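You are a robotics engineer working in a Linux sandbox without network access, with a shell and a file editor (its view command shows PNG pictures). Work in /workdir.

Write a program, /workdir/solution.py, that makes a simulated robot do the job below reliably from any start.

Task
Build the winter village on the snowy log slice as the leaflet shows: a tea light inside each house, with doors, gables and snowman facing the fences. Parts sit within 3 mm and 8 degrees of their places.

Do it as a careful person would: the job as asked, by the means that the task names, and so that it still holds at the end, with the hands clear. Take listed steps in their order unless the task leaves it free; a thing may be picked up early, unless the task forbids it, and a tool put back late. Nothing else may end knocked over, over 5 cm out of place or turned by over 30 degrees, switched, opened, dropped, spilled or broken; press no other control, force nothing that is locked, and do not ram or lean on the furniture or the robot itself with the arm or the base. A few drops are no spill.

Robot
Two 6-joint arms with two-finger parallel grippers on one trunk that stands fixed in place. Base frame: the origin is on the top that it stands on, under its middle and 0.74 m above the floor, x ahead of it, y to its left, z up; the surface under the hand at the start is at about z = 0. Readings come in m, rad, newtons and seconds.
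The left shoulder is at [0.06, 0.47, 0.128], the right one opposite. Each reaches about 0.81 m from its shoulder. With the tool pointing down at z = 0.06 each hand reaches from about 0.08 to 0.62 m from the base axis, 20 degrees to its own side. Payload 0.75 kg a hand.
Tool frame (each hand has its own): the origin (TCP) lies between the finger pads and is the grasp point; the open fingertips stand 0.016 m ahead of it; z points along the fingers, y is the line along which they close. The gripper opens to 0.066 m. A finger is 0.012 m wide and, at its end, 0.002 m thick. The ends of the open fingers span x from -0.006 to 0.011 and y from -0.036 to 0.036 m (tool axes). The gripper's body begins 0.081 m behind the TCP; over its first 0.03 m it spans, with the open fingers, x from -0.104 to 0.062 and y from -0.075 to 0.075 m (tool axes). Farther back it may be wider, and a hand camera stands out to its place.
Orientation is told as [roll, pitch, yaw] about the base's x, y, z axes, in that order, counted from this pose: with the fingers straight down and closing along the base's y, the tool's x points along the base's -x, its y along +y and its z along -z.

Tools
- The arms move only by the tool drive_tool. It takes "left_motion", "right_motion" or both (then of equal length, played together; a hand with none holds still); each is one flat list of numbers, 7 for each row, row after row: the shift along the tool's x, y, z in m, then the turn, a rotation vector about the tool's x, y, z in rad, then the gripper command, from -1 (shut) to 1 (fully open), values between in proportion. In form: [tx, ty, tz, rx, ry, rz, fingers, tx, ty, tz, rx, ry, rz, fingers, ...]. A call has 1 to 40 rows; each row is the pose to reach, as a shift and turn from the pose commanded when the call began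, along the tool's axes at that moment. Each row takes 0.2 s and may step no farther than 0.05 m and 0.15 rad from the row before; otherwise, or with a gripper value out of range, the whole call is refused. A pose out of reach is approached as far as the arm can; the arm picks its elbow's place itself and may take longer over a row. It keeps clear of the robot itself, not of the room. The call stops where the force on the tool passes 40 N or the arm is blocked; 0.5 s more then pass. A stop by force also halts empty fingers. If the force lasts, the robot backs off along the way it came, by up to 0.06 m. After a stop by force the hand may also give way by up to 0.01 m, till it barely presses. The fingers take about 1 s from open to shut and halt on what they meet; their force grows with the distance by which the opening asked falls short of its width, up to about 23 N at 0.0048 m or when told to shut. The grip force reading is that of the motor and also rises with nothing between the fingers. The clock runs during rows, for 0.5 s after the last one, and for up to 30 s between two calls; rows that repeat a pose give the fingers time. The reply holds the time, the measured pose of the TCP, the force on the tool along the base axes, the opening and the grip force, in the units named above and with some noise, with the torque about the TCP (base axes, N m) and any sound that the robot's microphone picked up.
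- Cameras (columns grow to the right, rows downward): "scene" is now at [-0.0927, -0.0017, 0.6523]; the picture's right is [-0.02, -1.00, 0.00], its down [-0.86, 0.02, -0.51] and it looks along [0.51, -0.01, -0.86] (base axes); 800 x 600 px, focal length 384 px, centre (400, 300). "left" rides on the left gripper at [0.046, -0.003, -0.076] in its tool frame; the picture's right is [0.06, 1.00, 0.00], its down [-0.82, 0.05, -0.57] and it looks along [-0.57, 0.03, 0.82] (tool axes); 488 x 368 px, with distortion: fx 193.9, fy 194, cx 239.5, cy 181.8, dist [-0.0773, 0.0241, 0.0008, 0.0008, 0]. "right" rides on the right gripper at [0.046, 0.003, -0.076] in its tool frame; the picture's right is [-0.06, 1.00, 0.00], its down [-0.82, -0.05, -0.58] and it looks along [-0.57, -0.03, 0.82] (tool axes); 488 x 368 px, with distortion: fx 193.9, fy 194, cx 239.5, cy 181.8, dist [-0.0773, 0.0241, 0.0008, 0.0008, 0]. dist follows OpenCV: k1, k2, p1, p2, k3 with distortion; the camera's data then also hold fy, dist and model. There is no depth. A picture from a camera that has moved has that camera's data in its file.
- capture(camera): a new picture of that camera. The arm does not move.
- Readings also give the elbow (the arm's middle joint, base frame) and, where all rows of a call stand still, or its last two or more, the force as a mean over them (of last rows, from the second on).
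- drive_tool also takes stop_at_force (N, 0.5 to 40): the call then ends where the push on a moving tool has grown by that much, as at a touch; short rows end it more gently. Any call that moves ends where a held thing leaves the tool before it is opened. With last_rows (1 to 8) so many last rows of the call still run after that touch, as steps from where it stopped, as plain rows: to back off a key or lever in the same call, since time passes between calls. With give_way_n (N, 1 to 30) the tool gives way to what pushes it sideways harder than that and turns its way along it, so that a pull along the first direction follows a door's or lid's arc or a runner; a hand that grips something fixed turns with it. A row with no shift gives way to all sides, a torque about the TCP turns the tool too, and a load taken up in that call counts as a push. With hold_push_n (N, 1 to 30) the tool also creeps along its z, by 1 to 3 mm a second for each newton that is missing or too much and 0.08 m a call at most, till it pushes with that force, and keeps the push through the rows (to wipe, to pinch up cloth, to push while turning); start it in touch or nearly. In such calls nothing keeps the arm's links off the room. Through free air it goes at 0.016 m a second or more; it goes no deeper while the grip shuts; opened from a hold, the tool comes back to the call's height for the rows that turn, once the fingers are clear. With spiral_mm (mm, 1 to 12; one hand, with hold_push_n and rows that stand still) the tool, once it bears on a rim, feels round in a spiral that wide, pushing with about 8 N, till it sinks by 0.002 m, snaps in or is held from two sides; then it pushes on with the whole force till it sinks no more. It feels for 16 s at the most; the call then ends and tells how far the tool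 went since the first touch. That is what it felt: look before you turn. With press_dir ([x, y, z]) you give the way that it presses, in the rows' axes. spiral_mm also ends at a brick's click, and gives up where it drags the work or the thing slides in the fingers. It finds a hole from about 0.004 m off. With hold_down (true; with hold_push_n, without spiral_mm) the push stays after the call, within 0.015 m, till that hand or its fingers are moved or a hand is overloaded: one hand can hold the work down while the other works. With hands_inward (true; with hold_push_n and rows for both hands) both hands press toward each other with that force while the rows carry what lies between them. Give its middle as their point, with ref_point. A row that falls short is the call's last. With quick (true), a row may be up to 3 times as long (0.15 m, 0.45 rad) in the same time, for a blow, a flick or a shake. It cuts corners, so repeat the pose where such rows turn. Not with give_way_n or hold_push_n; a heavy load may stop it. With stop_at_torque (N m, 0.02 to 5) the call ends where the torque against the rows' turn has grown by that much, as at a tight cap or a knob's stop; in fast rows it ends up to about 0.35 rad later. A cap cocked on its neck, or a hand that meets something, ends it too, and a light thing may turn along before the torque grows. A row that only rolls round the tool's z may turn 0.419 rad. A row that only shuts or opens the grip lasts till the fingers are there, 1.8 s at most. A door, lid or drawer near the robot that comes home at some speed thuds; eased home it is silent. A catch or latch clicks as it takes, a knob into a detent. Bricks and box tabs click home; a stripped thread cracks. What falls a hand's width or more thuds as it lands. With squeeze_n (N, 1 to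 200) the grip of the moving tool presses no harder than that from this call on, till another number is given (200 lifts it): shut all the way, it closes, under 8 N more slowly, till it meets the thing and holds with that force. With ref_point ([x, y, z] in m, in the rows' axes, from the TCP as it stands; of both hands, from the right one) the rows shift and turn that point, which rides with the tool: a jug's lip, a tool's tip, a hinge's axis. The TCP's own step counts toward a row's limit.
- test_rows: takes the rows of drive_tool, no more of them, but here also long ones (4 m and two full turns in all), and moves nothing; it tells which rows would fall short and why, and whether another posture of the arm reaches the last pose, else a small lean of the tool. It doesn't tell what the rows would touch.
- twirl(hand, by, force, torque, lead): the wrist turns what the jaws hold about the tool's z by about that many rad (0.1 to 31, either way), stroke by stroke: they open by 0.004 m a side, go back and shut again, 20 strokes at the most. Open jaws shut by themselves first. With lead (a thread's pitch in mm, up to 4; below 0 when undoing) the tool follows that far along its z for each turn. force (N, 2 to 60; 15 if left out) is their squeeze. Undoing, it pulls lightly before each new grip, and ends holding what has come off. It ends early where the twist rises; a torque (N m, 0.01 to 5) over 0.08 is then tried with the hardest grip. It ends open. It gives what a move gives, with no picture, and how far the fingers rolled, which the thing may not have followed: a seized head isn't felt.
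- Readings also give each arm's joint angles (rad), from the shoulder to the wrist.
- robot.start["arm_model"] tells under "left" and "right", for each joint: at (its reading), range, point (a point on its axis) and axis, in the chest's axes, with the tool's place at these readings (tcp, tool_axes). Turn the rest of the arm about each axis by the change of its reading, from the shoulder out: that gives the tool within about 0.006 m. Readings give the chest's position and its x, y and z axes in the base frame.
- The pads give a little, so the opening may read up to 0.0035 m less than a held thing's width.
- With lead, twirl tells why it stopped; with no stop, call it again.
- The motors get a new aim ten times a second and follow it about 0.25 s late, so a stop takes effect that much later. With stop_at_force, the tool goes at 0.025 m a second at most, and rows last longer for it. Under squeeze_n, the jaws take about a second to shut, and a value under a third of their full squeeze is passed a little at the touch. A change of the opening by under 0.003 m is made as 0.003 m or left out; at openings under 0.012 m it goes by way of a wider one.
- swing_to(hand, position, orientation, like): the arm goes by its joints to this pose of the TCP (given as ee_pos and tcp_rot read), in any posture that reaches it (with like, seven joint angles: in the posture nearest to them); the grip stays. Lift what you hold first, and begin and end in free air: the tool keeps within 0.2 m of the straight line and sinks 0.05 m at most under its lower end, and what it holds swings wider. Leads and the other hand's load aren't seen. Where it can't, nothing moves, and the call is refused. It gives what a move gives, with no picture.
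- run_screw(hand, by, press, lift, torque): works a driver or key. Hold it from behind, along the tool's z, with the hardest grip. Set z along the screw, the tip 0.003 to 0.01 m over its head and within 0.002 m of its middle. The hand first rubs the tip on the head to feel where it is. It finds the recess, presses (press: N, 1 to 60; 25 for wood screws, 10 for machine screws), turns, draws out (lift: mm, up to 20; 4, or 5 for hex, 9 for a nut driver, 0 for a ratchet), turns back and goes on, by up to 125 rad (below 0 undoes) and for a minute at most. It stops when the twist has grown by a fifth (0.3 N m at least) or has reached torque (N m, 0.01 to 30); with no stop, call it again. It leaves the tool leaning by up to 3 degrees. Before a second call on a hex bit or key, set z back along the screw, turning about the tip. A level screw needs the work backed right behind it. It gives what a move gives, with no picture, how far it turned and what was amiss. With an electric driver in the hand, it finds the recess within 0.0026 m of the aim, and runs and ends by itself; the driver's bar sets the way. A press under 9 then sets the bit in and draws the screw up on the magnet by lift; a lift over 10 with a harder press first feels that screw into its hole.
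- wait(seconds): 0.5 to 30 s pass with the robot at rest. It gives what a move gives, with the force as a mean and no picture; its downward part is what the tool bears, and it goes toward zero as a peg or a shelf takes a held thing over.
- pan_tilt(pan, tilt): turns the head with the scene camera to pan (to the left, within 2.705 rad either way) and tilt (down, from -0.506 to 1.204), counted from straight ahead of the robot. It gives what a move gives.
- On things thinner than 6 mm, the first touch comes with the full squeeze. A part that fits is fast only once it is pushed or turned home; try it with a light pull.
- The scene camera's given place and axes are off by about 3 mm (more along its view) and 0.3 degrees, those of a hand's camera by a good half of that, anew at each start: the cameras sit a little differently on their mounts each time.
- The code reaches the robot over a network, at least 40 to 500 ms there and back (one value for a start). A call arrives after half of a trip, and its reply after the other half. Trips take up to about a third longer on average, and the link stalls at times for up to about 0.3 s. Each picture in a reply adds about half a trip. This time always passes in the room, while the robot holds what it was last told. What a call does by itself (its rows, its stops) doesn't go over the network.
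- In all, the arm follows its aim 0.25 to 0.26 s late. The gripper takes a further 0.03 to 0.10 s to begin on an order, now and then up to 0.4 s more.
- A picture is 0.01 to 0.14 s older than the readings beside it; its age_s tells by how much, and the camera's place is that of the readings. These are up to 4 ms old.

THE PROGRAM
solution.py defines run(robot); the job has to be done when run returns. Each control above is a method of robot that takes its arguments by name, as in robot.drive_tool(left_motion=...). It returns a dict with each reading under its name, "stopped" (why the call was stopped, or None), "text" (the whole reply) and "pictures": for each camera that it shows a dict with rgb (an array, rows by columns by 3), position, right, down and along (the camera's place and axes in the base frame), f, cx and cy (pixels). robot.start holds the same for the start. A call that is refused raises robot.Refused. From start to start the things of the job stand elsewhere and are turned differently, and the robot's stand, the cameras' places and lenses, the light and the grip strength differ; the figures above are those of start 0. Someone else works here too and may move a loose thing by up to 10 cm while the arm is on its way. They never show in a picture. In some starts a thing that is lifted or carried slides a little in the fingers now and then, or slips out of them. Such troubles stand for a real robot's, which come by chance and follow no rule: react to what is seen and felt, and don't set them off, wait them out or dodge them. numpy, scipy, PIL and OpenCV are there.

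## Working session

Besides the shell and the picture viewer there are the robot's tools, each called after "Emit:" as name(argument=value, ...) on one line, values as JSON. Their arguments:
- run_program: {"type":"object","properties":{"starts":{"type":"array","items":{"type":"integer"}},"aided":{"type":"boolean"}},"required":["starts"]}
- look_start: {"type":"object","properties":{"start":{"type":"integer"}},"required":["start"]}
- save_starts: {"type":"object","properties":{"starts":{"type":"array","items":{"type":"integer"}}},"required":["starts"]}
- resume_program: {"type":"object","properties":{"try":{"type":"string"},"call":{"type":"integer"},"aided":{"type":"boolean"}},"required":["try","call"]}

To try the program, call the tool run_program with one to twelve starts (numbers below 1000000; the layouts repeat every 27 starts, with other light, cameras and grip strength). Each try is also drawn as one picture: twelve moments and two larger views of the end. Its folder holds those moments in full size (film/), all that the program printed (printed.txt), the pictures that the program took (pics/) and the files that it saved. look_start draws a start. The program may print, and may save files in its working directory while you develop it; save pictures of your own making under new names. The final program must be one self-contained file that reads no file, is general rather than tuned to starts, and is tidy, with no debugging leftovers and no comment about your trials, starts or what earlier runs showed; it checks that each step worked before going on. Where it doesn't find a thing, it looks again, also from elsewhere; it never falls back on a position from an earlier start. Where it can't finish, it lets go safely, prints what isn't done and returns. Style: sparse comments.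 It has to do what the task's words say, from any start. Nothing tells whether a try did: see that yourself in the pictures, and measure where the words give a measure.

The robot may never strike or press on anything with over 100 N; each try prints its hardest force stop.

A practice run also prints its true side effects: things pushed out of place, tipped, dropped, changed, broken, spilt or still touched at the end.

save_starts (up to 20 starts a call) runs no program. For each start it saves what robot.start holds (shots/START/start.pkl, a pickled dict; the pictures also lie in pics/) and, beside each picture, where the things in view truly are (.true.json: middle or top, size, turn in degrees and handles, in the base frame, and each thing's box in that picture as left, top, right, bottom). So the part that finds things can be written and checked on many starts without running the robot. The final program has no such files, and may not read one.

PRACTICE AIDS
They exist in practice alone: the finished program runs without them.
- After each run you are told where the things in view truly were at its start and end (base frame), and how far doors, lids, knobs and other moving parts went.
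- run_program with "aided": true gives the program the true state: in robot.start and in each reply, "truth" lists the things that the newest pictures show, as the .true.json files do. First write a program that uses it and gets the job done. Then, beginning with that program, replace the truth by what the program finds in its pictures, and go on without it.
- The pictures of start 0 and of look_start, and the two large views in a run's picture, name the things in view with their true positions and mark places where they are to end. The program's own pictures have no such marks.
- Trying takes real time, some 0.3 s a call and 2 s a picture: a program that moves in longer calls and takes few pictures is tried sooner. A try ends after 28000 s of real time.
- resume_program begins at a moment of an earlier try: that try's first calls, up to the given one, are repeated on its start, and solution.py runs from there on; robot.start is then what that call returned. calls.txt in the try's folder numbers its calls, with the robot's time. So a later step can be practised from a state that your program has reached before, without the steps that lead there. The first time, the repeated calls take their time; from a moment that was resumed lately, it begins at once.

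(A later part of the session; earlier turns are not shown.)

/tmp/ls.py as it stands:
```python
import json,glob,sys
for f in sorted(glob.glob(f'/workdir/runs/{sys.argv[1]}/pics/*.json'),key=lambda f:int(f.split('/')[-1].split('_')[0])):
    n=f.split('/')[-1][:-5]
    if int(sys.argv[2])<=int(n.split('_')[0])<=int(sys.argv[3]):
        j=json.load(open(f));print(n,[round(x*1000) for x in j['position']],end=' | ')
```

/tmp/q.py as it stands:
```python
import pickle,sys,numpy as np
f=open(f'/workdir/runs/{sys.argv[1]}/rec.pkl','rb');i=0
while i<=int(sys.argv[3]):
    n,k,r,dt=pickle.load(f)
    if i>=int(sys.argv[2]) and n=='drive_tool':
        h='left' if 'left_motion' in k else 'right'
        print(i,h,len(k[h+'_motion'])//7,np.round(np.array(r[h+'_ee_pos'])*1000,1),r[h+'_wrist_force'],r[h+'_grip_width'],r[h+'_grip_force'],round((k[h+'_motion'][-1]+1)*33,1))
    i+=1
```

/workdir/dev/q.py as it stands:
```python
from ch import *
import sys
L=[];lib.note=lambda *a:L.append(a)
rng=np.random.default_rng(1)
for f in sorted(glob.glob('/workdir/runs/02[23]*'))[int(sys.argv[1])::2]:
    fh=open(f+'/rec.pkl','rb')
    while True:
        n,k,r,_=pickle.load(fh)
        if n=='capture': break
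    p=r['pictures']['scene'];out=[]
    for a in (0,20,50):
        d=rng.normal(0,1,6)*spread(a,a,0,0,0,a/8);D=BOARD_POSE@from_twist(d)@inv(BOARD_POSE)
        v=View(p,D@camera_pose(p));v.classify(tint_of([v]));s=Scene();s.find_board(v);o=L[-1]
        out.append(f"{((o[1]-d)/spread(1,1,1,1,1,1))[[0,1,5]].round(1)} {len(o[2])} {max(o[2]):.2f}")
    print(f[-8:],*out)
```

```bash
cd /workdir; sed -n 75,248p runs/033_start312/log.txt | cut -c1-220 | grep -v "found\|village\|seated" | head -150
```

```text
[53] lower 1 6.26 4.59 3.60 True [348.2 87.6]
[55] hold tea light [0.6 0.3 -0.5 -0.0 0.0 -0.1] 0.71 [0.9 0.2 -0.8 -0.5 -1.2 0.0] 0.71 same
[55] PECK tea light 0 [348.1 87.3] 4 [0.2 0.3 -0.6 0.3 0.4 0.3]
[59] SEATED tea light [-0.0 0.5 -0.3 -0.5 -1.2 0.2] 0.86 [-0.0 0.4 -0.0 -0.0 -0.1 0.2] 0.83
[59] PLAN 1 tea light 3.14 True left 57.00 49.00 <136.4 242.9 34.6 yaw 174.9 tilt 20.2> <389.1 10.3 62.3 yaw -60.0 tilt 7.4>
[61] look tea light [-0.7 -2.5 0.2 -1.2 0.4 -0.7] 0.80 0.80 66.66
[62] settle [-0.4 -0.2 2.6 -0.1 0.3 -0.3] [0.0 -5.1 0.0 0.0 0.0 0.0] [1.0 10.3 3.5 0.4 -0.7 0.0]
[63] look tea light [0.1 0.8 0.1 0.1 0.4 0.0] 0.83 0.83 82.46
[64] settle [0.2 1.0 -1.3 -0.0 0.1 -0.1] [0.0 6.4 0.0 0.0 0.0 0.0] [3.5 10.4 7.7 2.4 -5.1 -0.6]
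[65] settle [0.4 0.7 0.7 -0.4 -0.0 -0.1] [8.1 -5.3 0.0 -10.2 0.0 14.6] [1.6 11.1 5.9 3.3 -2.7 -1.6]
[66] grip tea light [0.4 -0.6 -0.2 -0.5 0.1 -0.3] 33.80 35
[68] hold tea light [-0.1 0.1 0.2 -0.2 -0.2 0.1] 0.76 [0.5 -0.1 0.1 -0.9 -2.3 0.2] 0.77 new
[68] PLAN 1 tea light 1.65 True left 34.80 48.80 <135.9 241.0 59.3 yaw 174.0 tilt 19.4> <389.1 10.0 62.4 yaw -60.0 tilt 7.3>
Setback: stopped in row 25 (left hand): the held thing left the tool; the commanded pose is now the measured one
[69] 
[107] keep white roof 0.74 548.57
[107] keep white house 0.74 640.20
[107] keep blue house 0.69 775.59
[107] keep red house 0.69 782.37
[107] keep tower 0.68 793.16
[107] keep blue roof 0.69 472.72
[107] keep red roof 0.58 385.66
[107] keep tea light 0.61 215.29
[107] keep tea light 0.73 128.23
[107] keep spire 0.59 290.97
[107] keep green fir 0.34 107.65
[107] keep green fir 0.31 109.57
[107] keep teal fir 0.46 96.48
[107] keep fence 0.38 679.29
[107] keep fence 0.37 540.06
[107] keep lamp 0.43 252.49
[107] keep snowman 0.49 298.93
[107] SEATED tea light [0.1 0.4 -0.6 0.1 -1.1 0.4] 0.62 [0.0 0.4 -0.1 0.0 -0.1 0.4] 0.61
[107] clutter 252
[132] keep white roof 0.72 728.84
[132] keep white house 0.76 1509.84
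[132] keep blue house 0.72 1399.27
[132] keep red house 0.72 1634.54
[132] keep tower 0.67 1074.94
[132] keep blue roof 0.67 606.14
[132] keep red roof 0.57 790.56
[132] keep tea light 0.59 247.15
[132] keep tea light 0.74 128.25
[132] keep spire 0.57 306.20
[132] keep green fir 0.38 164.72
[132] keep green fir 0.34 247.88
[132] keep teal fir 0.46 149.74
[132] keep fence 0.38 719.43
[132] keep fence 0.37 687.79
[132] keep lamp 0.43 271.90
[132] keep snowman 0.49 336.51
[132] SEATED tea light [0.1 0.4 -0.6 0.4 -1.1 0.5] 0.60 [0.0 0.4 -0.1 0.0 -0.1 0.5] 0.58
[132] clutter 207
[132] PLAN 1 tea light 4.57 True left 57.00 49.00 <144.5 75.9 36.5 yaw 21.2 tilt 17.5> <389.7 17.4 61.0 yaw 75.0 tilt 15.0>
[135] look tea light [0.2 -1.2 0.2 0.3 -1.8 0.6] 0.81 0.81 68.57
[136] settle [-0.2 -2.8 1.8 -0.4 0.1 -0.0] [0.0 -4.2 0.0 0.0 -11.2 0.0] [-2.2 16.9 1.3 1.4 -4.3 -1.8]
[137] settle [-0.3 0.3 -0.5 0.6 0.1 0.3] [0.0 0.0 0.0 0.0 0.0 0.0] [-2.8 -15.8 1.3 -0.1 -3.4 -3.4]
[138] look tea light [-0.1 0.0 0.4 0.0 -1.3 -0.1] 0.82 0.82 80.66
[139] settle [-0.8 -0.4 -0.3 -0.0 0.0 -0.2] [-2.2 0.0 0.0 0.0 0.0 0.0] [-3.5 14.7 1.6 1.8 -3.6 -0.7]
[140] grip tea light [0.5 0.7 0.7 -0.0 0.1 0.1] 33.80 35
[142] hold tea light [-0.8 0.4 0.9 -0.4 -1.0 -0.1] 0.73 [-1.1 0.5 1.7 -0.2 -1.4 -0.1] 0.74 new
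[142] PLAN 1 tea light 3.01 True left 34.80 48.80 <143.3 80.9 60.7 yaw 21.6 tilt 20.2> <390.2 17.7 62.5 yaw 74.9 tilt 15.9>
[144] hold tea light [0.5 0.2 -1.1 0.1 -0.2 0.2] 0.43 [1.9 0.2 -1.9 -1.6 -11.5 0.1] 0.68 new
[144] SLID
[145] PLAN 1 tea light 4.08 True left 34.80 48.80 <390.1 13.1 93.3 yaw 74.9 tilt 17.0> <391.9 19.9 57.7 yaw 60.2 tilt 26.6>
[147] hold tea light [0.1 0.1 0.1 -0.1 -0.7 -0.1] 0.58 [0.0 0.1 0.1 -0.2 -1.9 -0.5] 0.59 same
[148] settle [5.0 8.6 -12.0 1.8 0.3 0.4] [11.2 18.0 0.0 20.5 8.3 0.0] [4.0 22.6 5.0 -0.4 -0.7 0.0]
[149] settle [4.4 6.1 -7.6 1.0 0.3 0.5] [10.9 12.1 0.0 8.9 4.9 0.0] [4.0 22.6 5.5 5.6 7.7 3.0]
[150] settle [0.1 -0.3 1.6 -0.3 0.2 0.6] [0.0 -2.9 0.0 0.0 0.0 -8.5] [3.1 18.6 6.7 0.4 3.9 -0.8]
[151] settle [-0.2 -3.2 0.9 -1.0 0.2 0.2] [0.0 0.0 0.0 -13.9 -8.3 0.0] [2.0 -20.2 5.6 -5.6 -4.3 0.0]
[152] hold tea light [0.9 -0.0 0.5 -0.1 -0.7 -0.1] 0.17 [-1.8 -3.9 6.3 1.3 2.5 -1.0] 0.62 new
[152] SLID
[152] width 26.50 33.80
Setback: the tea light is not in the fingers as it was
[152] 
[188] keep white roof 0.69 556.11
[188] keep white house 0.75 655.29
[188] keep blue house 0.74 646.47
[188] keep red house 0.74 657.73
[188] keep tower 0.70 489.74
[188] keep blue roof 0.73 437.85
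[188] keep red roof 0.55 411.79
[188] keep tea light 0.61 160.07
[188] keep spire 0.58 332.09
[188] keep green fir 0.38 99.05
[188] keep green fir 0.40 90.30
[188] keep teal fir 0.40 65.56
[188] keep fence 0.37 672.48
[188] keep fence 0.34 645.41
[188] keep lamp 0.43 199.46
[188] keep snowman 0.51 256.35
[188] SEATED tea light [-0.3 0.0 -0.3 1.4 -1.7 0.2] 0.63 [-0.2 0.1 -0.1 0.1 -0.1 0.2] 0.61
[188] clutter 240
[214] keep white roof 0.69 678.94
[214] keep white house 0.76 1268.55
[214] keep blue house 0.75 1711.26
[214] keep red house 0.74 1698.22
[214] keep tower 0.69 807.79
[214] keep blue roof 0.70 546.91
[214] keep red roof 0.56 473.24
[214] keep tea light 0.57 202.61
[214] keep spire 0.58 473.39
[214] keep green fir 0.39 141.68
[214] keep green fir 0.39 204.53
[214] keep teal fir 0.43 83.49
[214] keep fence 0.36 743.90
[214] keep fence 0.35 755.63
[214] keep lamp 0.43 292.47
[214] keep snowman 0.51 299.81
[214] SEATED tea light [-0.2 -0.1 -0.4 1.4 -1.6 -0.1] 0.58 [-0.2 0.1 -0.1 0.1 -0.1 -0.1] 0.57
[214] clutter 211
Setback: the tea light is not to be seen
[214] 
[244] keep white roof 0.73 505.92
[244] keep white house 0.73 453.01
[244] keep blue house 0.71 675.54
[244] keep red house 0.70 558.34
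[244] keep tower 0.64 539.41
[244] keep blue roof 0.72 459.25
[244] keep red roof 0.61 269.81
[244] keep tea light 0.57 160.24
[244] keep spire 0.59 337.48
[244] keep green fir 0.39 81.47
[244] keep green fir 0.35 77.15
[244] keep teal fir 0.43 74.86
[244] keep fence 0.36 580.07
[244] keep fence 0.41 405.36
[244] keep lamp 0.44 236.50
[244] keep snowman 0.55 259.08
[244] SEATED tea light [-0.5 0.2 -0.4 1.8 -1.1 -0.4] 0.60 [-0.3 0.2 -0.0 0.1 -0.1 -0.2] 0.57
[244] score tea light 65.81
[244] clutter 174
[257] keep white roof 0.73 541.34
[257] keep white house 0.73 731.44
[257] keep blue house 0.72 1256.84
[257] keep red house 0.71 1136.43
[257] keep tower 0.64 674.63
[257] keep blue roof 0.72 835.34
[257] keep red roof 0.58 491.93
[257] keep tea light 0.54 184.05
[257] keep spire 0.58 469.56
[257] keep green fir 0.39 109.60
[257] keep green fir 0.36 109.20
[257] keep teal fir 0.39 120.86
[257] keep fence 0.36 709.44
[257] keep fence 0.37 815.43
[257] keep lamp 0.45 304.14
[257] keep snowman 0.52 341.97
[257] keep tea light 0.46 202.11
[257] SEATED tea light [-0.5 0.3 -0.3 1.8 -1.4 -0.7] 0.55 [-0.3 0.3 -0.1 0.1 -0.1 -0.6] 0.54
```

View /workdir/runs/033_start312/film.png

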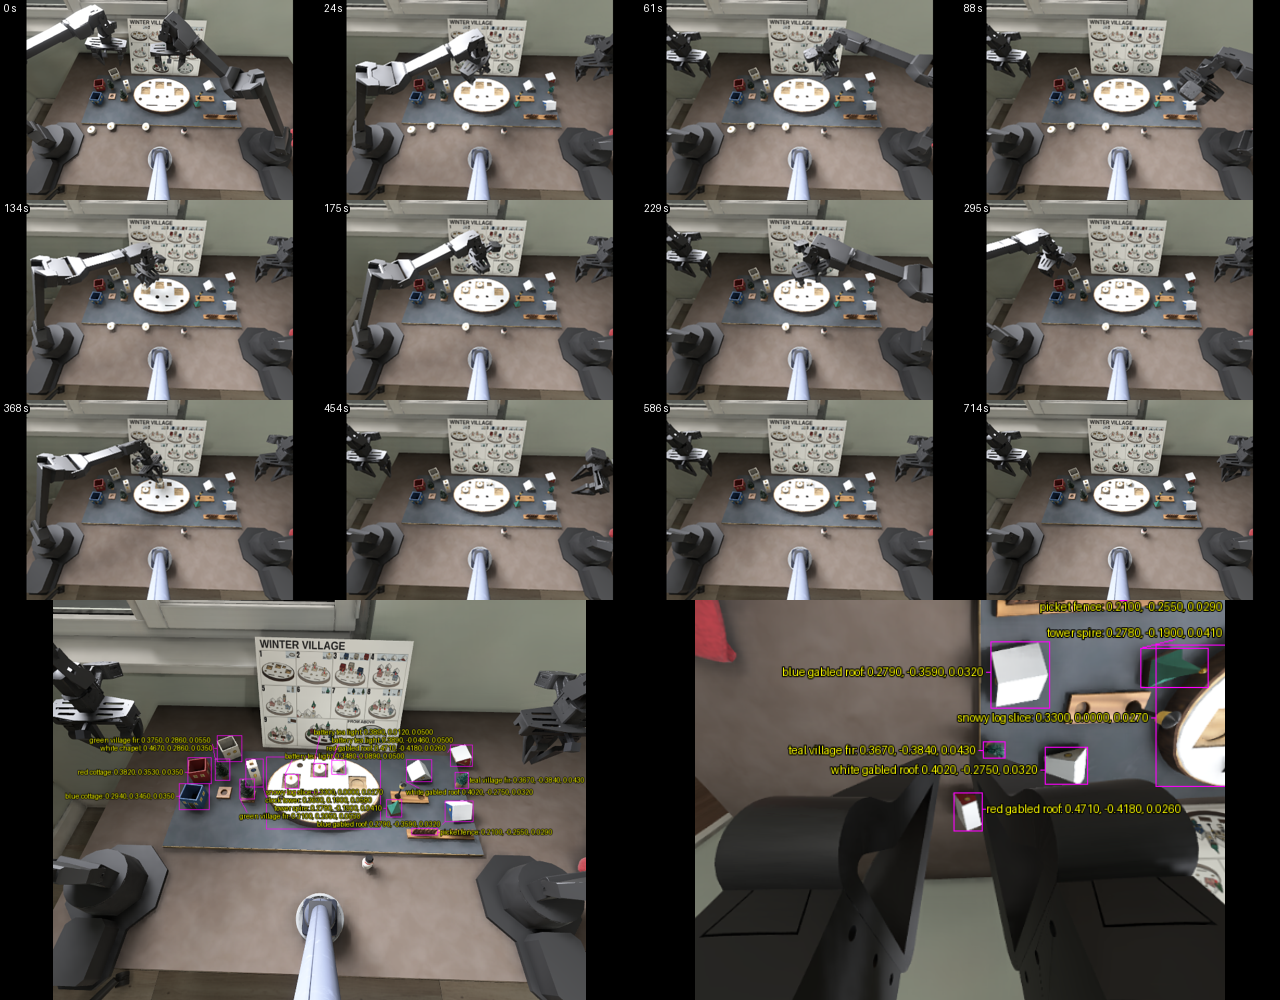

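```bash
cd /workdir; python /tmp/q.py 033_start312 66 74; python /tmp/q.py 033_start312 146 158; python /tmp/ls.py 033_start312 69 135 | head -50; cat src/g_scene.py
```

```text
66 left 6 [125.2 239.7  58.2] [0.1, -0.9, -2.9] 0.0338 9.8 0.0
68 left 25 [382.1   4.6  95.1] [2.0, -2.7, 0.6] 0.013 0.0 0.0
69 left 11 [382.2   7.4 149.5] [-0.1, -0.1, -2.3] 0.0 13.3 0.0
70 left 17 [297.  426.6 224.1] [1.5, -0.6, 1.4] 0.0 13.3 0.0
71 right 5 [ 295.6 -421.5  217.2] [-2.0, -0.9, -2.4] 0.0661 0.1 66.0
73 left 18 [283.   26.8 208.9] [-1.4, 4.3, -1.8] 0.0655 0.1 66.0
147 left 5 [389.1   9.8  87. ] [-2.2, -5.0, 11.7] 0.0338 9.6 0.0
148 left 2 [389.6  11.8  82.5] [-4.3, -4.2, 13.2] 0.0346 11.8 0.0
149 left 1 [394.   17.6  73.3] [-5.0, -2.3, 14.9] 0.0317 10.0 0.0
150 left 2 [394.1  20.1  74. ] [-3.2, -1.9, 8.6] 0.0265 7.4 0.0
152 left 10 [400.4  30.3  85.5] [0.4, 0.4, -0.1] 0.0 25.1 0.0
153 left 17 [296.3 425.3 222.9] [2.9, -0.4, 1.4] 0.0 24.1 0.0
154 right 4 [ 298.7 -421.4  222.7] [2.0, -0.6, 0.5] 0.0661 0.0 66.0
156 left 15 [278.2  96.8 203.6] [-1.9, 2.8, -1.1] 0.0661 0.1 66.0
158 left 11 [410.4 113.2 191.4] [-3.2, 2.1, -1.4] 0.0661 0.0 66.0
070_left [322, 106, 146] | 075_left [321, 108, 189] | 078_left [148, 239, 164] | 080_left [147, 242, 137] | 086_left [148, 242, 145] | 092_scene [-91, 2, 654] | 094_left [232, 55, 276] | 097_left [376, 152, 245] | 099_left [283, -16, 268] | 102_left [377, 192, 271] | 104_left [184, 318, 265] | 106_left [352, 495, 248] | 109_left [463, 331, 278] | 111_left [233, 310, 270] | 115_right [239, -64, 278] | 117_right [380, -159, 240] | 119_right [295, 8, 272] | 122_right [384, -200, 274] | 124_right [184, -322, 264] | 126_right [352, -497, 247] | 129_right [465, -339, 279] | 131_right [233, -314, 265] | 135_left [479, 286, 239] | # ----------------------------------------------------------------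 what is known of the table

CLOSE, SIGHTING, CAMERA_ERROR = (4, 2.5, 1.3, .8), spread(1.5, 1.5, .7, .2, .2, .5), spread(9, 9, 9, 1, 1, 1)

# The leaflet's steps: the part, its recess, the step that it stands on, and the heights of the rim and of its seat.
STEPS = (
    *[('tea light', colour, None, -6, -10) for colour in ('red', 'white', 'blue')],
    *[(colour + ' house', colour, None, 0, -6) for colour in ('red', 'white', 'blue')],
    *[(colour + ' roof', colour, 3 + i, 46, 39.8) for i, colour in enumerate(('red', 'white', 'blue'))],
    ('tower', 'tower', None, 0, -10), ('spire', 'tower', 9, 90.5, 83),
    ('green fir', 'back', None, 0, -10), ('green fir', 'left', None, 0, -10), ('teal fir', 'right', None, 0, -10),
    ('lamp', 'lamp', None, 0, -10), ('snowman', 'snowman', None, 0, -10),
    ('fence', 'left slot', None, 0, -10), ('fence', 'right slot', None, 0, -10),
)


def levelled(T):
    return shift([*T[:2, 3], BOARD_HEIGHT + SLICE_HEIGHT]) @ turn(Z, yaw_of(T))


class Scene:
    """The poses of the slice and of the parts, and which steps are built."""

    def __init__(self):
        self.village = BOARD_POSE @ shift([-2, 0, BOARD_HEIGHT + SLICE_HEIGHT])
        self.board, self.leaflet = BOARD_POSE, LEAFLET_POSE
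        self.ground = Relief.of_room(self.board, self.village, self.leaflet)
        self.parts, self.built, self.clutter = [], {}, np.zeros((0, 3))

    def slice(self):
        return [(HOLES, self.village), (SLICE, self.village)]

    def fixtures(self):
        return self.slice() + [(BOARD_MESH, self.board), (TABLE_MESH, BOARD_POSE), (LEAFLET, self.leaflet)]

    def loose(self):
        return [p for p in self.parts if p not in self.built.values()]

    def missing(self):
        return list((Counter(step[0] for step in STEPS) - Counter(p.kind for p in self.parts)).elements())

    def heaps(self):
        """The middles of the densest patches of clutter."""
        crowd, heaps = cKDTree(self.clutter).query_ball_point(self.clutter, 16, return_length=True), []
        while len(heaps) < 4 and crowd.max(initial=0) > 9:
            heaps.append(self.clutter[crowd.argmax()])
            crowd *= norm(self.clutter - heaps[-1]) > 90
        return heaps

    def bodies(self, *without):
        return ([p.body for p in self.parts if p not in without]
                + [(SLICE, self.village), (BOARD_MESH, self.board), (LEAFLET, self.leaflet)])

    def relief(self, without=None):
        return self.ground.including([p.body for p in self.parts if p is not without and p.in_hand is None])

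    def seat(self, index):
        """The pose in which a step's part is to end, and how far below the rim that is."""
        _, recess, under, rim, seat = STEPS[index]
        base = self.village @ shift([*RECESSES[recess][0], 0]) if under is None else self.built[under].T
        return base @ shift(seat * Z), rim - seat

    def ready(self, index):
        """Whether all that belongs under or inside a step's part is in place."""
        return all(i in self.built for i in range(index) if STEPS[i][1] == STEPS[index][1])

    def in_the_way(self, index):
        """Loose parts of other kinds that lie where a step's part is to go."""
        kind, seat = STEPS[index][0], inv(self.seat(index)[0])
        low, high = MESHES[kind].corners.min(0), MESHES[kind].corners.max(0)
        inside = [((P > low) & (P < high)).all(1).any() for P in (apply(seat @ p.T, p.mesh.skin) for p in self.loose())]
        return [p for p in itertools.compress(self.loose(), inside) if p.kind != kind]

    def seats(self, index, part):
        return self.seat(index)[0] @ turn(Z, np.arange(part.symmetry) * 2 * np.pi / part.symmetry)

    def forget(self, part):
        self.parts.remove(part)
        self.built = {i: p for i, p in self.built.items() if p is not part}
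        self.built = {i: p for i, p in self.built.items() if STEPS[i][2] is None or STEPS[i][2] in self.built}

    def move_village(self, T):
        for part in self.built.values():
            part.T = rigid(T @ inv(self.village) @ part.T)
        self.village = rigid(T)

    def fit_village(self, views, sigma, widths=CLOSE):
        """Fits the slice and what is built on it to the views. Returns the share of edges that they confirm."""
        def joined():
            return self.slice() + [p.body for p in self.built.values()]

        self.move_village(levelled(self.village))
        others = [p.body for p in self.loose()]
        self.move_village(refine(joined(), views, sigma, self.village, others, widths)[0] @ self.village)
        return np.divide(*agreement(joined(), views, others))

    def find_village(self, views):
        """Looks for the slice where it was, and else all around."""
        before, sigma = levelled(self.village), spread(4, 4, .05, .02, .02, 3)
        tried = [(self.fit_village(views, sigma), self.village)]
        if tried[0][0] < .5:
            best = climb(lambda v: evidence(SLICE, before @ from_twist(v), views), spread(60, 60, 0, 0, 0, 20), 8)
            for change in RANDOM.standard_normal((12, 6)) * spread(3, 3, 0, 0, 0, 5):
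                self.move_village(before @ from_twist(best + change))
                tried.append((self.fit_village(views, 2 * sigma, (7, *CLOSE)), self.village))
        share, T = max(tried, key=lambda t: t[0])
        note('find village', share, T)
        self.move_village(T if share > .35 else before)
        if share <= .35:
            raise Setback('the log slice is not to be seen')
        self.ground = Relief.of_room(self.board, self.village, self.leaflet)

    def find_board(self, view):
        """Finds the board with the slice on it. The first few mm that it seems off are put down to the camera."""
        given = view.T
        for doubt in range(1, 10):
            view.T = given
            self.find_leaflet(view)
            for scale in (doubt, 1):
                align_camera(view, self.fixtures(), scale * CAMERA_ERROR)
            if np.divide(*agreement(self.fixtures(), [view])) > .45:
                break
        else:
            raise Setback('the board with the log slice is not to be seen')
        off = twist(inv(self.board) @ given @ inv(view.T) @ self.board) * [1, 1, 0, 0, 0, 1]
        note('board', off, doubt)
        M = self.board @ from_twist(off - np.clip(off, -CAMERA_ERROR, CAMERA_ERROR)) @ inv(self.board)
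        self.board, self.village, view.T = M @ self.board, M @ self.village, M @ view.T

    def find_leaflet(self, view):
        """Its margins are brighter than the table beside them."""
        def brightness(y):
            margins = np.array([(0, side * y, height) for side in (-1, 1) for height in range(10, 100, 5)])
            at = view.index(view.pixels(apply(inv(view.T) @ places @ LEAFLET_LEAN, margins)))
            return np.log(view.grey[..., 1].ravel()[at] + 20).sum(1)

        places = LEAFLET_POSE @ shift(np.arange(-250, 251)[:, None] * Y)
        self.leaflet = places[sum(brightness(215 - d) - brightness(215 + d) for d in (3, 6, 9)).argmax()]

    def register(self, view):
        """Corrects a view's pose by the slice."""
        M = refine(self.slice(), [view], SIGHTING, self.village, [p.body for p in self.parts], CLOSE)[0]
        view.T = inv(M) @ view.T

    def refit(self, part, views, sigma, widths=CLOSE, start=None):
        """A part's pose as the views have it near the known one, the share of edges confirmed, and their length."""
        others, T = self.bodies(part), part.T if start is None else start
        T = refine([(part.mesh, T)], views, sigma, None, others, widths)[0] @ T
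        if part.family == 'snowman' and part.oriented:
            T = refine([(part.mesh, T)], views, spread(.2, .2, .1, .1, .1, 8), T, others, CLOSE[1:])[0] @ T
        found, due = agreement([(part.mesh, T)], views, others)
        return T, found / due, due

    def fit_hold(self, part, view, tool, expected=()):
        """Finds how a part sits in the fingers, where it may slide or swing. Returns the share of edges confirmed."""
        others, pads, taken = self.bodies(part), tool @ shift(PAD), tool @ part.holds[-1]
        least = .85 * agreement([(part.mesh, taken)], [view], others)[1]
        unchanged = any(view.resembles(last, apply(taken, part.mesh.solid)) for last in part.views)

        def fit(start, sigma, widths=CLOSE):
            T = refine([(part.mesh, start)], [view], sigma, pads, others, widths)[0] @ start
            found, due = agreement([(part.mesh, T)], [view], others)
            changes = np.array([twist(inv(pads) @ T @ inv(hold) @ shift(PAD)) for hold in part.holds])
            unlikely = norm(changes / spread(400, 50, 400, 200, 300, 200)) + (norm(changes[:, :3]) / 45) ** 2
            return found / max(due, least) - unlikely.min(), T

        foot = apply(inv(view.T), taken[None, :3, 3])
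        hidden = cast(faces_before(view, others, foot), foot)[0][0] < 1
        share, part.T = fit(tool @ part.in_hand if hidden else taken, spread(.7, .5, .5, .7, .7, 1), CLOSE[1:])
        starts = [*expected, *(tool @ hold for hold in part.holds[:-1])]
        starts += [backed(tool, -drop) @ part.holds[-1] for drop in (-6, -3, 3, 6) if not unchanged]
        fits = [fit(start, spread(1, .5, 1, .7, 1.5, 1), CLOSE[1:]) for start in starts]
        fits.append(fit(taken, spread(3, 1, 4, 3, 10, 3), (6, *CLOSE)))
        margin, enough = (.14, .3) if unchanged else (.07, .45)
        if not enough < max(share, *(f[0] for f in fits)) < share + margin:
            starts = likely_poses(part.mesh, taken, view, pads, spread(4, 1, 5, 4, 25, 5))
            swings = pads @ turn(Y, np.array([-20, -10, 10, 20]) * DEG) @ inv(pads) @ taken
            swings = *swings, *shift(2 * Z) @ swings
            fits += [fit(start, spread(3, 1, 3, 3, 8, 3)) for start in (*starts, *swings)]
        slid_share, slid = max(fits, key=lambda f: f[0])
        note('hold', part.kind, twist(inv(pads) @ part.T @ inv(taken) @ pads) / spread(1, 1, 1, 1, 1, 1), share, twist(inv(pads) @ slid @ inv(taken) @ pads) / spread(1, 1, 1, 1, 1, 1), slid_share, 'same' if unchanged else 'new', view, [(part.mesh, slid if slid_share > share + margin else part.T)], others)
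        if slid_share > max(share + margin, .25):
            share, part.T = slid_share, slid
            part.holds.append(rigid(inv(tool) @ slid))
            note('SLID')
        part.views = [view]
        return max(share, .3 * unchanged)

    def seated(self, index, part, views):
        """Corrects a part's pose and tells whether it is in this step's seat; a single view has to show it plainly."""
        free, share, _ = self.refit(part, views, spread(1, 1, 3, 2.5, 2.5, 3))
        seat = max(self.seats(index, part), key=lambda T: np.trace(inv(T) @ free))
        turned = yaw_of(inv(seat) @ free)
        part.T = seat @ turn(Z, turned if part.round or abs(turned) > 15 * DEG else 0)
        snug, snug_share, _ = self.refit(part, views, spread(.3, .3, .2, .3, .3, 1), CLOSE[1:])
        askew, single = tilt_of(inv(seat) @ free) > 4.5 * DEG and not part.round, len(views) == 1
        part.T = free if share > snug_share + (.03 if askew else .08) else snug
        off = offset(seat, part.T, part.mesh.centre)
        proud = offset(seat, free if single else part.T, part.mesh.centre)[2]
        note('SEATED', part.kind, offset(seat, free, part.mesh.centre) / spread(1, 1, 1, 1, 1, 1), share, offset(seat, snug, part.mesh.centre) / spread(1, 1, 1, 1, 1, 1), snug_share, views[-1], [part.body], self.bodies(part))
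        return (max(share, snug_share) > (.25 if part.faint else .38) + .1 * single and norm(off[:2]) < 3
                and proud < min(.55 * self.seat(index)[1] + .5, 3.7)
                and norm(off[3:5 + (part.symmetry < 24)]) < 4.5 * DEG)

    def find_missing(self, views, least):
        for kind, T in find(self.missing(), views, self.bodies(), self.ground, least):
            self.parts.append(Part(kind, T))
            note('found', kind, T)

    def update(self, views):
        """Keeps the parts that the views still show in their places, and searches for the others."""
        self.find_village(views)
        for part in [p for p in self.parts if p.in_hand is None]:
            T, share, due = self.refit(part, views, spread(1, 1, .3, .3, .3, 2), (2, 1.3, .8))
            note('keep', part.kind, share, due)
            if due > 20 and share < .25:
                self.forget(part)
            elif part in self.loose():
                part.T = T
        for index, part in list(self.built.items()):
            uppermost = not any(STEPS[i][1] == STEPS[index][1] for i in self.built if i > index)
            if uppermost and part.doubts < 2 and not self.seated(index, part, views):
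                part.doubts += 1
                del self.built[index]
        for view in views:
            view.reset()
            for body in self.slice()[:1] + self.bodies():
                view.explain(*body)
            table = view.cover(apply(BOARD_POSE, TABLE_MESH.quads))
            leaflet = view.cover(apply(self.leaflet, LEAFLET.quads), 3)
            drab = view.colours[[RED, BLUE, YELLOW, WOOD, RUST, GREEN]].max(0) < 255
            view.known[(~table | view.cover(ARM_BASES.quads)).ravel() | leaflet.ravel() & drab] = 255
        self.find_missing(views, 120)
        if self.missing():
            upon = np.concatenate([apply(T, mesh.quads) for mesh, T in self.slice()[:1] + [p.body for p in self.parts]])
            snow = apply(self.village, SLICE.quads[SLICE.material == SNOW])
            for view in views:
                view.question(view.cover(snow) & ~view.cover(upon, 1))
            self.find_missing(views, 50)
        self.clutter = occupied(views, table_spots(self.ground, 6))
        note('clutter', len(self.clutter))
        for part in self.parts:
            part.views = [v for v in views if v.shows(part.centre[None])[0] and part.in_hand is None]
```

```bash
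cd /workdir; cat src/c_vision.py
```

```text
# ---------------------------------------------------------------- pictures

class View:
    """A picture without its lens distortion, and the camera's pose."""

    def __init__(self, picture, T, blockers=()):
        self.T, self.f, self.mid = T, picture['f'], np.array([picture['cx'], picture['cy']])
        self.rgb = np.ascontiguousarray(picture['rgb'])
        self.size = np.array(self.rgb.shape[1::-1])
        if picture.get('dist') is not None:
            given, plain = (np.array([[self.f, 0, self.mid[0]], [0, fy, self.mid[1]], [0, 0, 1]])
                            for fy in (picture['fy'], self.f))
            maps = cv2.initUndistortRectifyMap(given, np.array(picture['dist']), None, plain, tuple(self.size),
                                               cv2.CV_32FC1)
            self.rgb = cv2.remap(self.rgb, *maps, cv2.INTER_CUBIC)
        self.grey = self.rgb.astype(np.float32)
        self.free = np.zeros(self.rgb.shape[:2], np.uint8)
        self.free[3:-3, 3:-3] = 1
        self.colours = None
        for quads in blockers:
            self.block(quads)

    @cached_property
    def smooth(self):
        """The picture without the bristles and snow specks of the firs."""
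        return cv2.medianBlur(cv2.medianBlur(self.rgb, 7), 7).astype(np.float32)

    @cached_property
    def detail(self):
        light = np.log(self.grey.sum(2) + 60)
        return cv2.GaussianBlur(light, (0, 0), .8) - cv2.GaussianBlur(light, (0, 0), 2)

    def resembles(self, other, quads):
        """Whether another picture has the same fine detail where these faces are."""
        at = cv2.erode(np.uint8(self.cover(quads)), np.ones((5, 5))) & self.free > 0
        return self.detail[at] @ other.detail[at] > .45 * norm(self.detail[at]) * norm(other.detail[at])

    def pixels(self, P):
        """Where points in the camera's frame lie in the picture."""
        return P[..., :2] * (self.f / np.maximum(P[..., 2:], 3)) + self.mid

    def rays(self, uv):
        return np.c_[(uv - self.mid) / self.f, np.ones(len(uv))]

    def index(self, uv):
        ij = np.clip(uv + .5, 0, self.size - 1).astype(np.int32)
        return ij[..., 1] * self.size[0] + ij[..., 0]

    def shows(self, P):
        P = apply(inv(self.T), P)
        return (self.free.ravel()[self.index(self.pixels(P))] > 0) & (P[..., 2] > 10)

    def cover(self, quads, grow=0):
        mask = np.zeros_like(self.free)
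        quads = apply(inv(self.T), quads)
        for q in np.clip(self.pixels(quads[quads[..., 2].max(1) > 3]), -2e4, 2e4):
            cv2.fillConvexPoly(mask, (q * 8).astype(np.int32), 1, shift=3)
        return cv2.dilate(mask, np.ones((2 * grow + 1,) * 2, np.uint8)) > 0

    def block(self, quads):
        self.free[self.cover(quads, 3)] = 0

    def board_colours(self):
        """The colours seen where the board should be, relative to its own."""
        P = apply(inv(self.T), BOARD_POINTS[self.shows(BOARD_POINTS)])
        samples = self.grey.reshape(-1, 3)[self.index(self.pixels(P))]
        return samples[(samples[:, 1] > 25) & (samples[:, 1] < 215)] / BOARD_RGB

    def classify(self, tint):
        """How well each pixel suits each material, with the board as the measure of the light."""
        pixels, samples = self.grey.reshape(-1, 3), self.board_colours()
        samples = samples[norm(unit(samples) - tint) < .04]
        gain = tint * np.median(norm(samples if len(samples) > 8 else pixels[::50] / BOARD_RGB))
        r, g, b = np.log(cv2.GaussianBlur(self.grey, (0, 0), .6).reshape(-1, 3) / gain.astype(np.float32) + 20).T
        shade = np.where(pixels[:, 1] > 245, 5.7, (r + g + b) / 3), r - b, g - (r + b) / 2
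        odds = []
        for row in PALETTE:
            light, warm, green = (feature - mean for feature, mean in zip(shade, row))
            far = (light / row[3]) ** 2 + ((warm - row[6] * light) / row[4]) ** 2
            far = 1 + (far + ((green - row[7] * light - row[8] * warm) / row[5]) ** 2) / 5
            odds.append(row[3:6].prod() ** -.6 / (far * far * far))
        self.colours = np.minimum(400 * np.array(odds) / np.max(odds, 0), 255).astype(np.uint8)
        self.reset()

    def reset(self):
        self.known = self.colours[[BOARD, TABLE]].max(0)
        self.depth = np.where(self.free.ravel(), 5000, -5000).astype(np.int16)

    def suits(self, material, at):
        return self.colours[material, at] * np.float32(1 / 255)

    def trace(self, mesh, T, at):
        """The depth and the face of a body at these pixels."""
        return cast(apply(inv(self.T) @ T, mesh.quads), self.rays(np.c_[at % self.size[0], at // self.size[0]]))

    def explain(self, mesh, T):
        """Marks the pixels that this body accounts for, and what it hides."""
        at = np.flatnonzero(self.cover(apply(T, mesh.quads), 1))
        for part in np.array_split(at, 1 + len(at) // 8000):
            self.depth[part] = np.minimum(self.depth[part], self.trace(mesh, T, part)[0])
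        self.known[at] = np.maximum(self.known[at], self.colours[:, at][np.unique(mesh.material)].max(0))

    def question(self, area):
        """White on white shows only by its edges: in this area, only what stray edges enclose is not accounted for."""
        self.known = np.maximum(self.known, self.colours[WHITE] * area.ravel())
        area = cv2.erode(self.free * area, np.ones((5, 5)))
        sharp = cv2.morphologyEx(self.detail, cv2.MORPH_GRADIENT, np.ones((3, 3))) > .015
        stray = cv2.Canny(cv2.GaussianBlur(self.rgb, (0, 0), 1), 20, 40, L2gradient=True) * sharp * area
        for operation, size in ((cv2.MORPH_CLOSE, 41), (cv2.MORPH_OPEN, 5)):
            stray = cv2.morphologyEx(stray, operation, cv2.getStructuringElement(cv2.MORPH_ELLIPSE, (size, size)))
        self.known[(stray * area).ravel() > 0] //= 3


def tint_of(views):
    """A camera's colour cast, from the commonest colour on the board."""
    samples = unit(np.concatenate([view.board_colours() for view in views] + [np.ones((1, 3))]))
    tint = np.median(samples, 0)
    for _ in range(4):
        far = norm(samples - tint)
        tint = unit(np.median(samples[far <= max(.04, np.median(far))], 0))
    return tint


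def faces_before(view, bodies, rays):
    """The solid faces, in the camera's frame, of those bodies that may lie on the rays."""
    axis = unit(unit(rays).mean(0))
    cone = np.arccos(np.clip(unit(rays) @ axis, -1, 1)).max()
    faces = [np.zeros((0, 4, 3))]
    for mesh, T in bodies:
        T = inv(view.T) @ T
        centre = point(T, mesh.centre)
        if np.arccos(unit(centre) @ axis * .999999) < cone + np.arcsin(min(1, mesh.radius / norm(centre))) * 1.05:
            faces.append(apply(T, mesh.solid))
    return np.concatenate(faces)


def outline_of(mesh, T, step):
    """Points (camera frame) on the edges that face the camera, their direction, span and the materials beside them."""
    ends, face, twin, sharp = mesh.edges
    eye = inv(T)[:3, 3]
    facing = (mesh.normal * unit(eye - mesh.quads[:, 0])).sum(1)
    rim = (facing[twin] <= 0) | (twin < 0)
    drawn = (facing[face] > np.where(twin < 0, .15, 0)) & (rim | sharp & (facing[face] > .08) & (facing[twin] > .08))
    face, twin, rim = face[drawn], twin[drawn], rim[drawn]
    a, b = np.moveaxis(apply(T, ends[drawn]), 1, 0)
    length = norm(unit(a) - unit(b)) / step
    count = np.ceil(length).astype(int)
    i = np.repeat(np.arange(len(a)), count)
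    u = (np.arange(len(i)) - np.repeat(np.cumsum(count) - count, count) + .5) / count[i]
    outer = np.where(rim, mesh.beneath[face], mesh.material[twin])
    return (a[i] + u[:, None] * (b - a)[i], (b - a)[i], mesh.trust * length[i] / count[i],
            mesh.material[face][i], outer[i])


class Contour:
    """The visible edges of bodies in a view, and the picture's edges that lie near each of their points."""

    def __init__(self, view, bodies, others, reach):
        camera = inv(view.T)
        found = [outline_of(mesh, camera @ T, (3 if mesh.radius < 100 else 5) / view.f) for mesh, T in bodies]
        P, along, span, inner, outer = (np.concatenate(a) for a in zip(*found))
        keep = np.flatnonzero((view.free.ravel()[view.index(view.pixels(P))] > 0) & (P[:, 2] > 10))
        if len(keep):
            rays = P[keep] / P[keep, 2:]
            keep = keep[cast(faces_before(view, bodies + others, rays), rays)[0] > P[keep, 2] - 1.5]
        self.view, self.P, self.span = view, P[keep], span[keep]
        self.inner, self.outer = inner[keep], outer[keep]
        self.uv = view.pixels(self.P)
        tangent = unit(view.pixels(self.P + .01 * unit(along[keep])) - self.uv)
        self.normal = tangent @ [[0, 1], [-1, 0]]
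        self.world = apply(view.T, self.P)
        if len(keep):
            self.scan(tangent, int(np.ceil(reach)))

    def scan(self, tangent, reach):
        view = self.view
        s = np.arange(-reach - 2, reach + 2.1, .5)
        lines = self.uv[:, None] + s[:, None] * self.normal[:, None]
        beside, bristly = np.float32([lines + k * tangent[:, None] for k in (-1, 0, 1)]), np.isin(self.inner, BRISTLES)
        left, mid, right = samples = np.array([cv2.remap(view.grey, at, None, cv2.INTER_CUBIC) for at in beside])
        if bristly.any():
            samples[:, bristly] = [cv2.remap(view.smooth, at[bristly], None, cv2.INTER_CUBIC) for at in beside]
        profile = (left + mid + right) / 3
        blinded = (profile[:, abs(s) < 2, 1].min(1) > 245) & np.isin(self.inner, (WHITE, CREAM))
        self.span[blinded] *= .2
        across = norm(profile[:, 2:] - profile[:, :-2])
        slant = norm(right - left)[:, 1:-1] / 2
        before, peak, after = across[:, 2:-4], across[:, 3:-3], across[:, 4:-2]
        at = view.index(lines)
        free = view.free.ravel()[at]
        is_peak = (peak >= before) & (peak > after) & (free[:, 2:-6] & free[:, 6:-2] > 0)
        self.offset = s[4:-4] + .25 * (before - after) / np.minimum(before - 2 * peak + after, -1e-6) * is_peak
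        # Bright faces glare over their edges.
        near, far = profile[:, 2:-6, 1], profile[:, 6:-2, 1]
        self.offset += .3 * (far - near) / (far + near + 1) + .15 * np.sign(far - near) * (np.maximum(far, near) > 250)
        floor = 3 + .025 * norm(profile[:, 4:-4])
        self.strength = is_peak * peak ** 2 / (peak ** 2 + floor ** 2 + 4 * slant[:, 3:-3] ** 2)
        if view.colours is not None:
            inner, outer = (view.suits(m[:, None], at) for m in (self.inner, self.outer))
            a, b = np.s_[:, 1:-7], np.s_[:, 7:-1]
            fits = np.where((self.inner == self.outer)[:, None], .6 * np.minimum(inner[a], inner[b]),
                            np.maximum(inner[a] * (1 - .7 * inner[b]),
                                       (self.outer >= 0)[:, None] * outer[b] * (1 - .7 * outer[a])))
            self.strength *= .2 + .8 * fits

    def errors(self, M, width):
        """After the motion M: the points, how far the matching edges lie from them, and how well they match."""
        world = apply(M, self.world)
        P = apply(inv(self.view.T), world)
        gap = self.offset - ((self.view.pixels(P) - self.uv) * self.normal).sum(1)[:, None]
        weight = self.strength ** 2 * np.exp(-.5 * (gap / width) ** 2)
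        total = weight.sum(1)
        slope = np.c_[self.normal, -(self.normal * P[:, :2]).sum(1) / P[:, 2]] * (self.view.f / P[:, 2:])
        return world, slope @ self.view.T[:3, :3].T, (weight * gap).sum(1) / (total + 1e-9), total / (total + .06)


def refine(bodies, views, sigma, frame=None, others=(), widths=(5, 2.5, 1.3, .8), start=np.eye(4)):
    """Moves rigidly joined bodies onto the pictures' edges; sigma tells how far they may be off, in a frame.
    Returns the motion and what the pictures tell about it."""
    frame = shift(point(bodies[0][1], bodies[0][0].centre)) if frame is None else rigid(frame)
    M, seen = start, np.zeros((6, 6))
    for width in widths:
        contours = [Contour(v, [(mesh, M @ T) for mesh, T in bodies], list(others), 2.2 * width) for v in views]
        base = inv(M)
        for _ in range(4):
            seen, pull = np.zeros((6, 6)), np.zeros(6)
            for c in contours:
                if len(c.P):
                    world, slope, gap, weight = c.errors(M @ base, width)
                    slope = slope @ frame[:3, :3]
                    J = np.c_[slope, np.cross(apply(inv(frame), world), slope)]
                    weight = weight * c.span / (.3 + width ** 2)
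                    seen += J.T @ (J * weight[:, None])
                    pull += J.T @ (gap * weight)
            step = np.linalg.solve(seen + np.diag(sigma ** -2), pull - twist(inv(frame) @ M @ frame) / sigma ** 2)
            M = rigid(frame @ from_twist(step) @ inv(frame) @ M)
    return M, seen


def climb(score, sigma, rounds=6, count=300):
    """The best-scoring twist, found by sampling ever closer around the good ones."""
    mean, best = np.zeros(len(sigma)), np.zeros(len(sigma))
    for _ in range(rounds):
        tried = np.r_[[best], mean + RANDOM.standard_normal((count, len(sigma))) * sigma]
        good = tried[np.argsort(-score(tried))[:count // 8]]
        mean, best, sigma = good.mean(0), good[0], .25 * sigma + .75 * good.std(0)
    return best


def align_camera(view, bodies, sigma):
    """Corrects the view's pose by fixed bodies: by colour, then by edges. Returns what the edges tell of it."""
    rays = view.rays(np.argwhere(view.free[::10, ::10])[:, ::-1] * 10.)
    depth, face = cast(np.concatenate([apply(inv(view.T) @ T, mesh.quads) for mesh, T in bodies]), rays)
    hit = np.isfinite(depth)
    P, material = rays[hit] * depth[hit, None], np.concatenate([mesh.material for mesh, _ in bodies])[face[hit]]
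    material = np.where(material == SNOW, WHITE, material)
    weight = 1 / np.sqrt(np.bincount(material)[material] + 20)

    def score(v):
        at = view.index(view.pixels(apply(from_twist(v), P)))
        return np.where(view.free.ravel()[at], view.suits(material, at), .5) @ weight

    start = view.T @ from_twist(climb(score, sigma * [.3, .3, .3, 1, 1, 1])) @ inv(view.T)
    M, seen = refine(bodies, [view], sigma, view.T, widths=(6, 4, 2.5, 1.3, .8), start=start)
    view.T = inv(M) @ view.T
    return seen


# ---------------------------------------------------------------- finding things

def evidence(mesh, T, views, count=72):
    """For each pose, the area of the pictures that the body would newly account for."""
    points, materials, areas = mesh.looks
    gain = np.zeros(len(T))
    for view in views:
        C = np.float32(inv(view.T) @ T)
        centre = point(C, mesh.centre)
        i = np.flatnonzero((abs(view.pixels(centre) - view.mid) < .6 * view.size).all(1) & (centre[:, 2] > 30))
        look = (-(centre[i, None] @ C[i, :3, :3])[:, 0] @ DIRECTIONS.T).argmax(1)
        P = apply(C[i], points[look, :count])
        at = view.index(view.pixels(P))
        seen = view.depth[at] > P[..., 2] - 12
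        weight = areas[look] * np.minimum(1, view.f * 1.6 / centre[i, 2])
        material = materials[look, :count]
        suits, known = view.suits(material, at), view.known[at] * np.float32(1 / 255)
        gain[i] += weight * (seen * TELLING[material] * (suits * (1 - known) - .5 * known * (1 - suits))).mean(1)
    return gain


def occupied(views, spots):
    """Those of the spots where most views show something that is not yet accounted for."""
    odd, seen = np.zeros((2, len(spots)))
    for view in views:
        P = apply(inv(view.T), spots)
        at = view.index(view.pixels(P))
        shown = (view.depth[at] > P[:, 2]) & (P[:, 2] > 30)
        odd, seen = odd + shown * (view.known[at] < 128), seen + shown
    return spots[odd > .5 * seen + .2]


def varied(T, mesh, count):
    """The first of these poses that differ from one another, only a few for one place."""
    centres, upright, open_, kept = point(T, mesh.centre), T[:, 2, 2] > .9999, np.ones(len(T), bool), []
    crowd = np.zeros(len(T))
    while len(kept) < count and open_.any():
        i = open_.argmax()
        near = norm(centres - centres[i]) < 24
        crowd += near
        open_ &= (crowd < 3 + count // 12) & ~(near & (T[:, :3, 2] @ T[i, :3, 2] > .75) & (upright == upright[i]))
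        kept.append(i)
    return T[kept]


def search(mesh, views, spots, ground):
    """The best poses of a body, bred from random ways to rest on the spots."""
    count, feet = 5000, thinned(mesh.corners, 10)
    lean = RANDOM.choice([0, 0, 0, 0, 20, 33, 90, 90, 103, 135, 180], count) * DEG
    spin = RANDOM.integers(0, 4, count) * np.pi / 2 + (lean < 1) * RANDOM.uniform(0, 2, count)
    T = (shift(RANDOM.choice(spots, count) * [1, 1, -9]) @ turn(Z, RANDOM.uniform(0, 2 * np.pi, count)) @ turn(Y, lean)
         @ turn(Z, spin) @ shift(-mesh.centre * RANDOM.uniform(.3, 1.7, (count, 1))))
    for keep, step, detail in ((48, 1, 18), (36, .9, 24), (24, .7, 36), (18, .6, 36), (12, .5, 48), (11, .4, 72),
                               (9, .25, 72), (8, .15, 72), (8, 0, 72)):
        P = apply(T, feet)
        floor = np.minimum(ground.height(P), BOARD_HEIGHT + SLICE_HEIGHT)
        sunk = (floor - P[..., 2]).max(1)
        T[:, 2, 3] += sunk - np.clip(sunk, -5, np.where(floor.max(1) > BOARD_HEIGHT, 10, 2))
        order = np.argsort(-evidence(mesh, T, views, detail) * (1 + .04 * T[:, 2, 2] + .04 * (T[:, 2, 2] > .9999)))
        T = varied(T[order], mesh, keep)
        if step:
            T = np.tile(T, (max(20, 360 // keep), 1, 1))
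            change = RANDOM.standard_normal((len(T), 6)) * spread(6, 6, 4, 14, 14, 30) * step
            change *= RANDOM.random(change.shape) < [.7, .7, .5, .4, .4, .6]
            change[:keep] = 0
            centre = shift(point(T, mesh.centre))
            T = centre @ from_twist(change) @ inv(centre) @ T
    return T


def likely_poses(mesh, T, view, frame, sigma):
    """Those of many poses, strewn around T in a frame, that suit the picture's colours best."""
    changes = RANDOM.standard_normal((3000, 6)) * sigma * RANDOM.uniform(.5, 2, (3000, 1))
    poses = frame @ from_twist(changes) @ inv(frame) @ T
    return poses[np.argsort(-evidence(mesh, poses, [view]))[:8]]


def agreement(bodies, views, others=()):
    """The length of the bodies' edges that the views confirm, and the length that should show."""
    found = due = 1e-6
    for view in views:
        contour = Contour(view, bodies, list(others), 2)
        if len(contour.P):
            found, due = found + contour.span @ contour.errors(np.eye(4), .7)[3], due + contour.span.sum()
    return np.array([found, due])


def likeness(mesh, T, views):
    """For each pose, how well the pictures' colours suit the body, in log units."""
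    total = np.zeros(len(T))
    for i, view in itertools.product(range(len(T)), views):
        at = np.flatnonzero(view.cover(apply(T[i], mesh.solid), 1))
        depth, face = view.trace(mesh, T[i], at)
        seen = depth < view.depth[at] + 6
        suits = view.suits(mesh.material[face[seen]], at[seen])
        total[i] += np.log(.1 + suits).sum() + .8 * seen.sum()
    return total


def face_marks(mesh, T, views):
    """For each turn of the snowman, a count of its marks that stand out, less those that should and don't."""
    marks = np.concatenate([point(turn(Z, (heading + np.array([-17, 0, 17])) * DEG), [-radius, 0, height])
                            for radius, height, heading in COAL + CARROT])
    telling, total = np.repeat([(-10, 0, 0), (14, 0, -14)], (len(COAL), len(CARROT)), 0)[:, None], 0
    for view in views:
        C = inv(view.T) @ T
        P = apply(C, marks)
        light = np.log(cv2.remap(view.grey, np.float32(view.pixels(P)), None, cv2.INTER_LINEAR) + 20)
        left, mid, right = np.moveaxis((light.reshape(len(T), -1, 3, 3) * telling).sum(-1), -1, 0)
        P = P[:, 1::3].reshape(-1, 3)
        front = cast(apply(C[0], mesh.quads[mesh.material != ORANGE]), P / P[:, 2:])[0]
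        seen = ((np.minimum(front, view.depth[view.index(view.pixels(P))]) > P[:, 2] - 1.5)
                * np.minimum(1, .7 * view.f / P[:, 2]))
        total += (seen.reshape(mid.shape) * (np.tanh(np.maximum(mid - np.maximum(left, right), 0)) - .25)).sum(1)
    return total


def fitted(mesh, T, views, others, ground):
    """The pose that the edges give, upright where that suits nearly as well, and the share of edges confirmed."""
    views = [v for v in views if v.shows(point(T, mesh.centre)[None])[0]]
    T = refine([(mesh, T)], views, spread(4, 4, 4, 8, 8, 10), others=others, widths=(3, 2, 1.3, .8))[0] @ T
    centre, skin = point(T, mesh.centre), apply(T, mesh.skin)
    heights = ground.including([body for body in others
                                if norm(body[1][:3, 3] - centre) < 130 and body[0].radius < 100]).height(skin)
    sunk = np.mean(skin[:, 2] < heights - np.where(heights > BOARD_HEIGHT, 12, 3))
    share = np.divide(*agreement([(mesh, T)], views, others)) - sunk
    floor = ground.height(centre)
    floor = BOARD_HEIGHT if floor == RACK_HEIGHT else floor
    if abs(T[2, 2]) > .94 and abs(centre[2] - mesh.centre[2] - floor) < (18 if floor < 20 else 9):
        up = shift([*centre[:2], floor]) @ turn(Z, np.arctan2(T[1, 0], T[0, 0])) @ shift(mesh.centre * [-1, -1, 0])
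        up = refine([(mesh, up)], views, spread(3, 3, .05, .02, .02, 8), others=others, widths=(2, 1.3, .8))[0] @ up
        up_share = np.divide(*agreement([(mesh, up)], views, others)) + .08 - sunk
        if up_share > share:
            return up, up_share
    return T, share


def table_spots(ground, *heights):
    spots = level(np.mgrid[70:650:5, -580:580:5].reshape(2, -1).T, 0)
    spots[:, 2] = ground.height(spots)
    return np.concatenate([spots[spots[:, 2] < 50] + height * Z for height in heights])


def find(kinds, views, others, ground, least):
    """Poses for as many of these kinds of part as show with the least score, the clearest first."""
    spots = table_spots(ground, 8, 22, 55)
    left, others, best, found, tried = list(kinds), list(others), {}, [], 0
    while left:
        kind = max(left, key=lambda k: best[k][0] if k in best else np.inf)
        mesh = MESHES[kind]
        if kind in best and best[kind][0] <= least:
            if len(found) == tried:
                break
            best, tried = {}, len(found)
        elif kind in best and evidence(mesh, best[kind][2][None], views)[0] > .85 * best[kind][1]:
            note('score', kind, best[kind][0])
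            T = best.pop(kind)[2]
            kind = max((k for k in left if k.split()[-1] == kind.split()[-1] == 'roof' or k == kind),
                       key=lambda k: likeness(MESHES[k], T[None], views)[0])
            left.remove(kind)
            found.append((kind, T))
            others.append((MESHES[kind], T))
            for view in views:
                view.explain(MESHES[kind], T)
            continue
        spots = occupied(views, spots)
        best[kind] = 0, 0, None
        on_slice = ground.height(spots) > RACK_HEIGHT
        for T in (T for region in (~on_slice, on_slice) if region.any()
                  for T in search(mesh, views, spots[region], ground)):
            if .36 * evidence(mesh, T[None], views)[0] > best[kind][0]:
                T, share = fitted(mesh, T, views, others, ground)
                gain = evidence(mesh, T[None], views)[0]
                best[kind] = max(best[kind], (gain * np.clip(share - .28, 0, .4), gain, T), key=lambda b: b[0])
    return found
```

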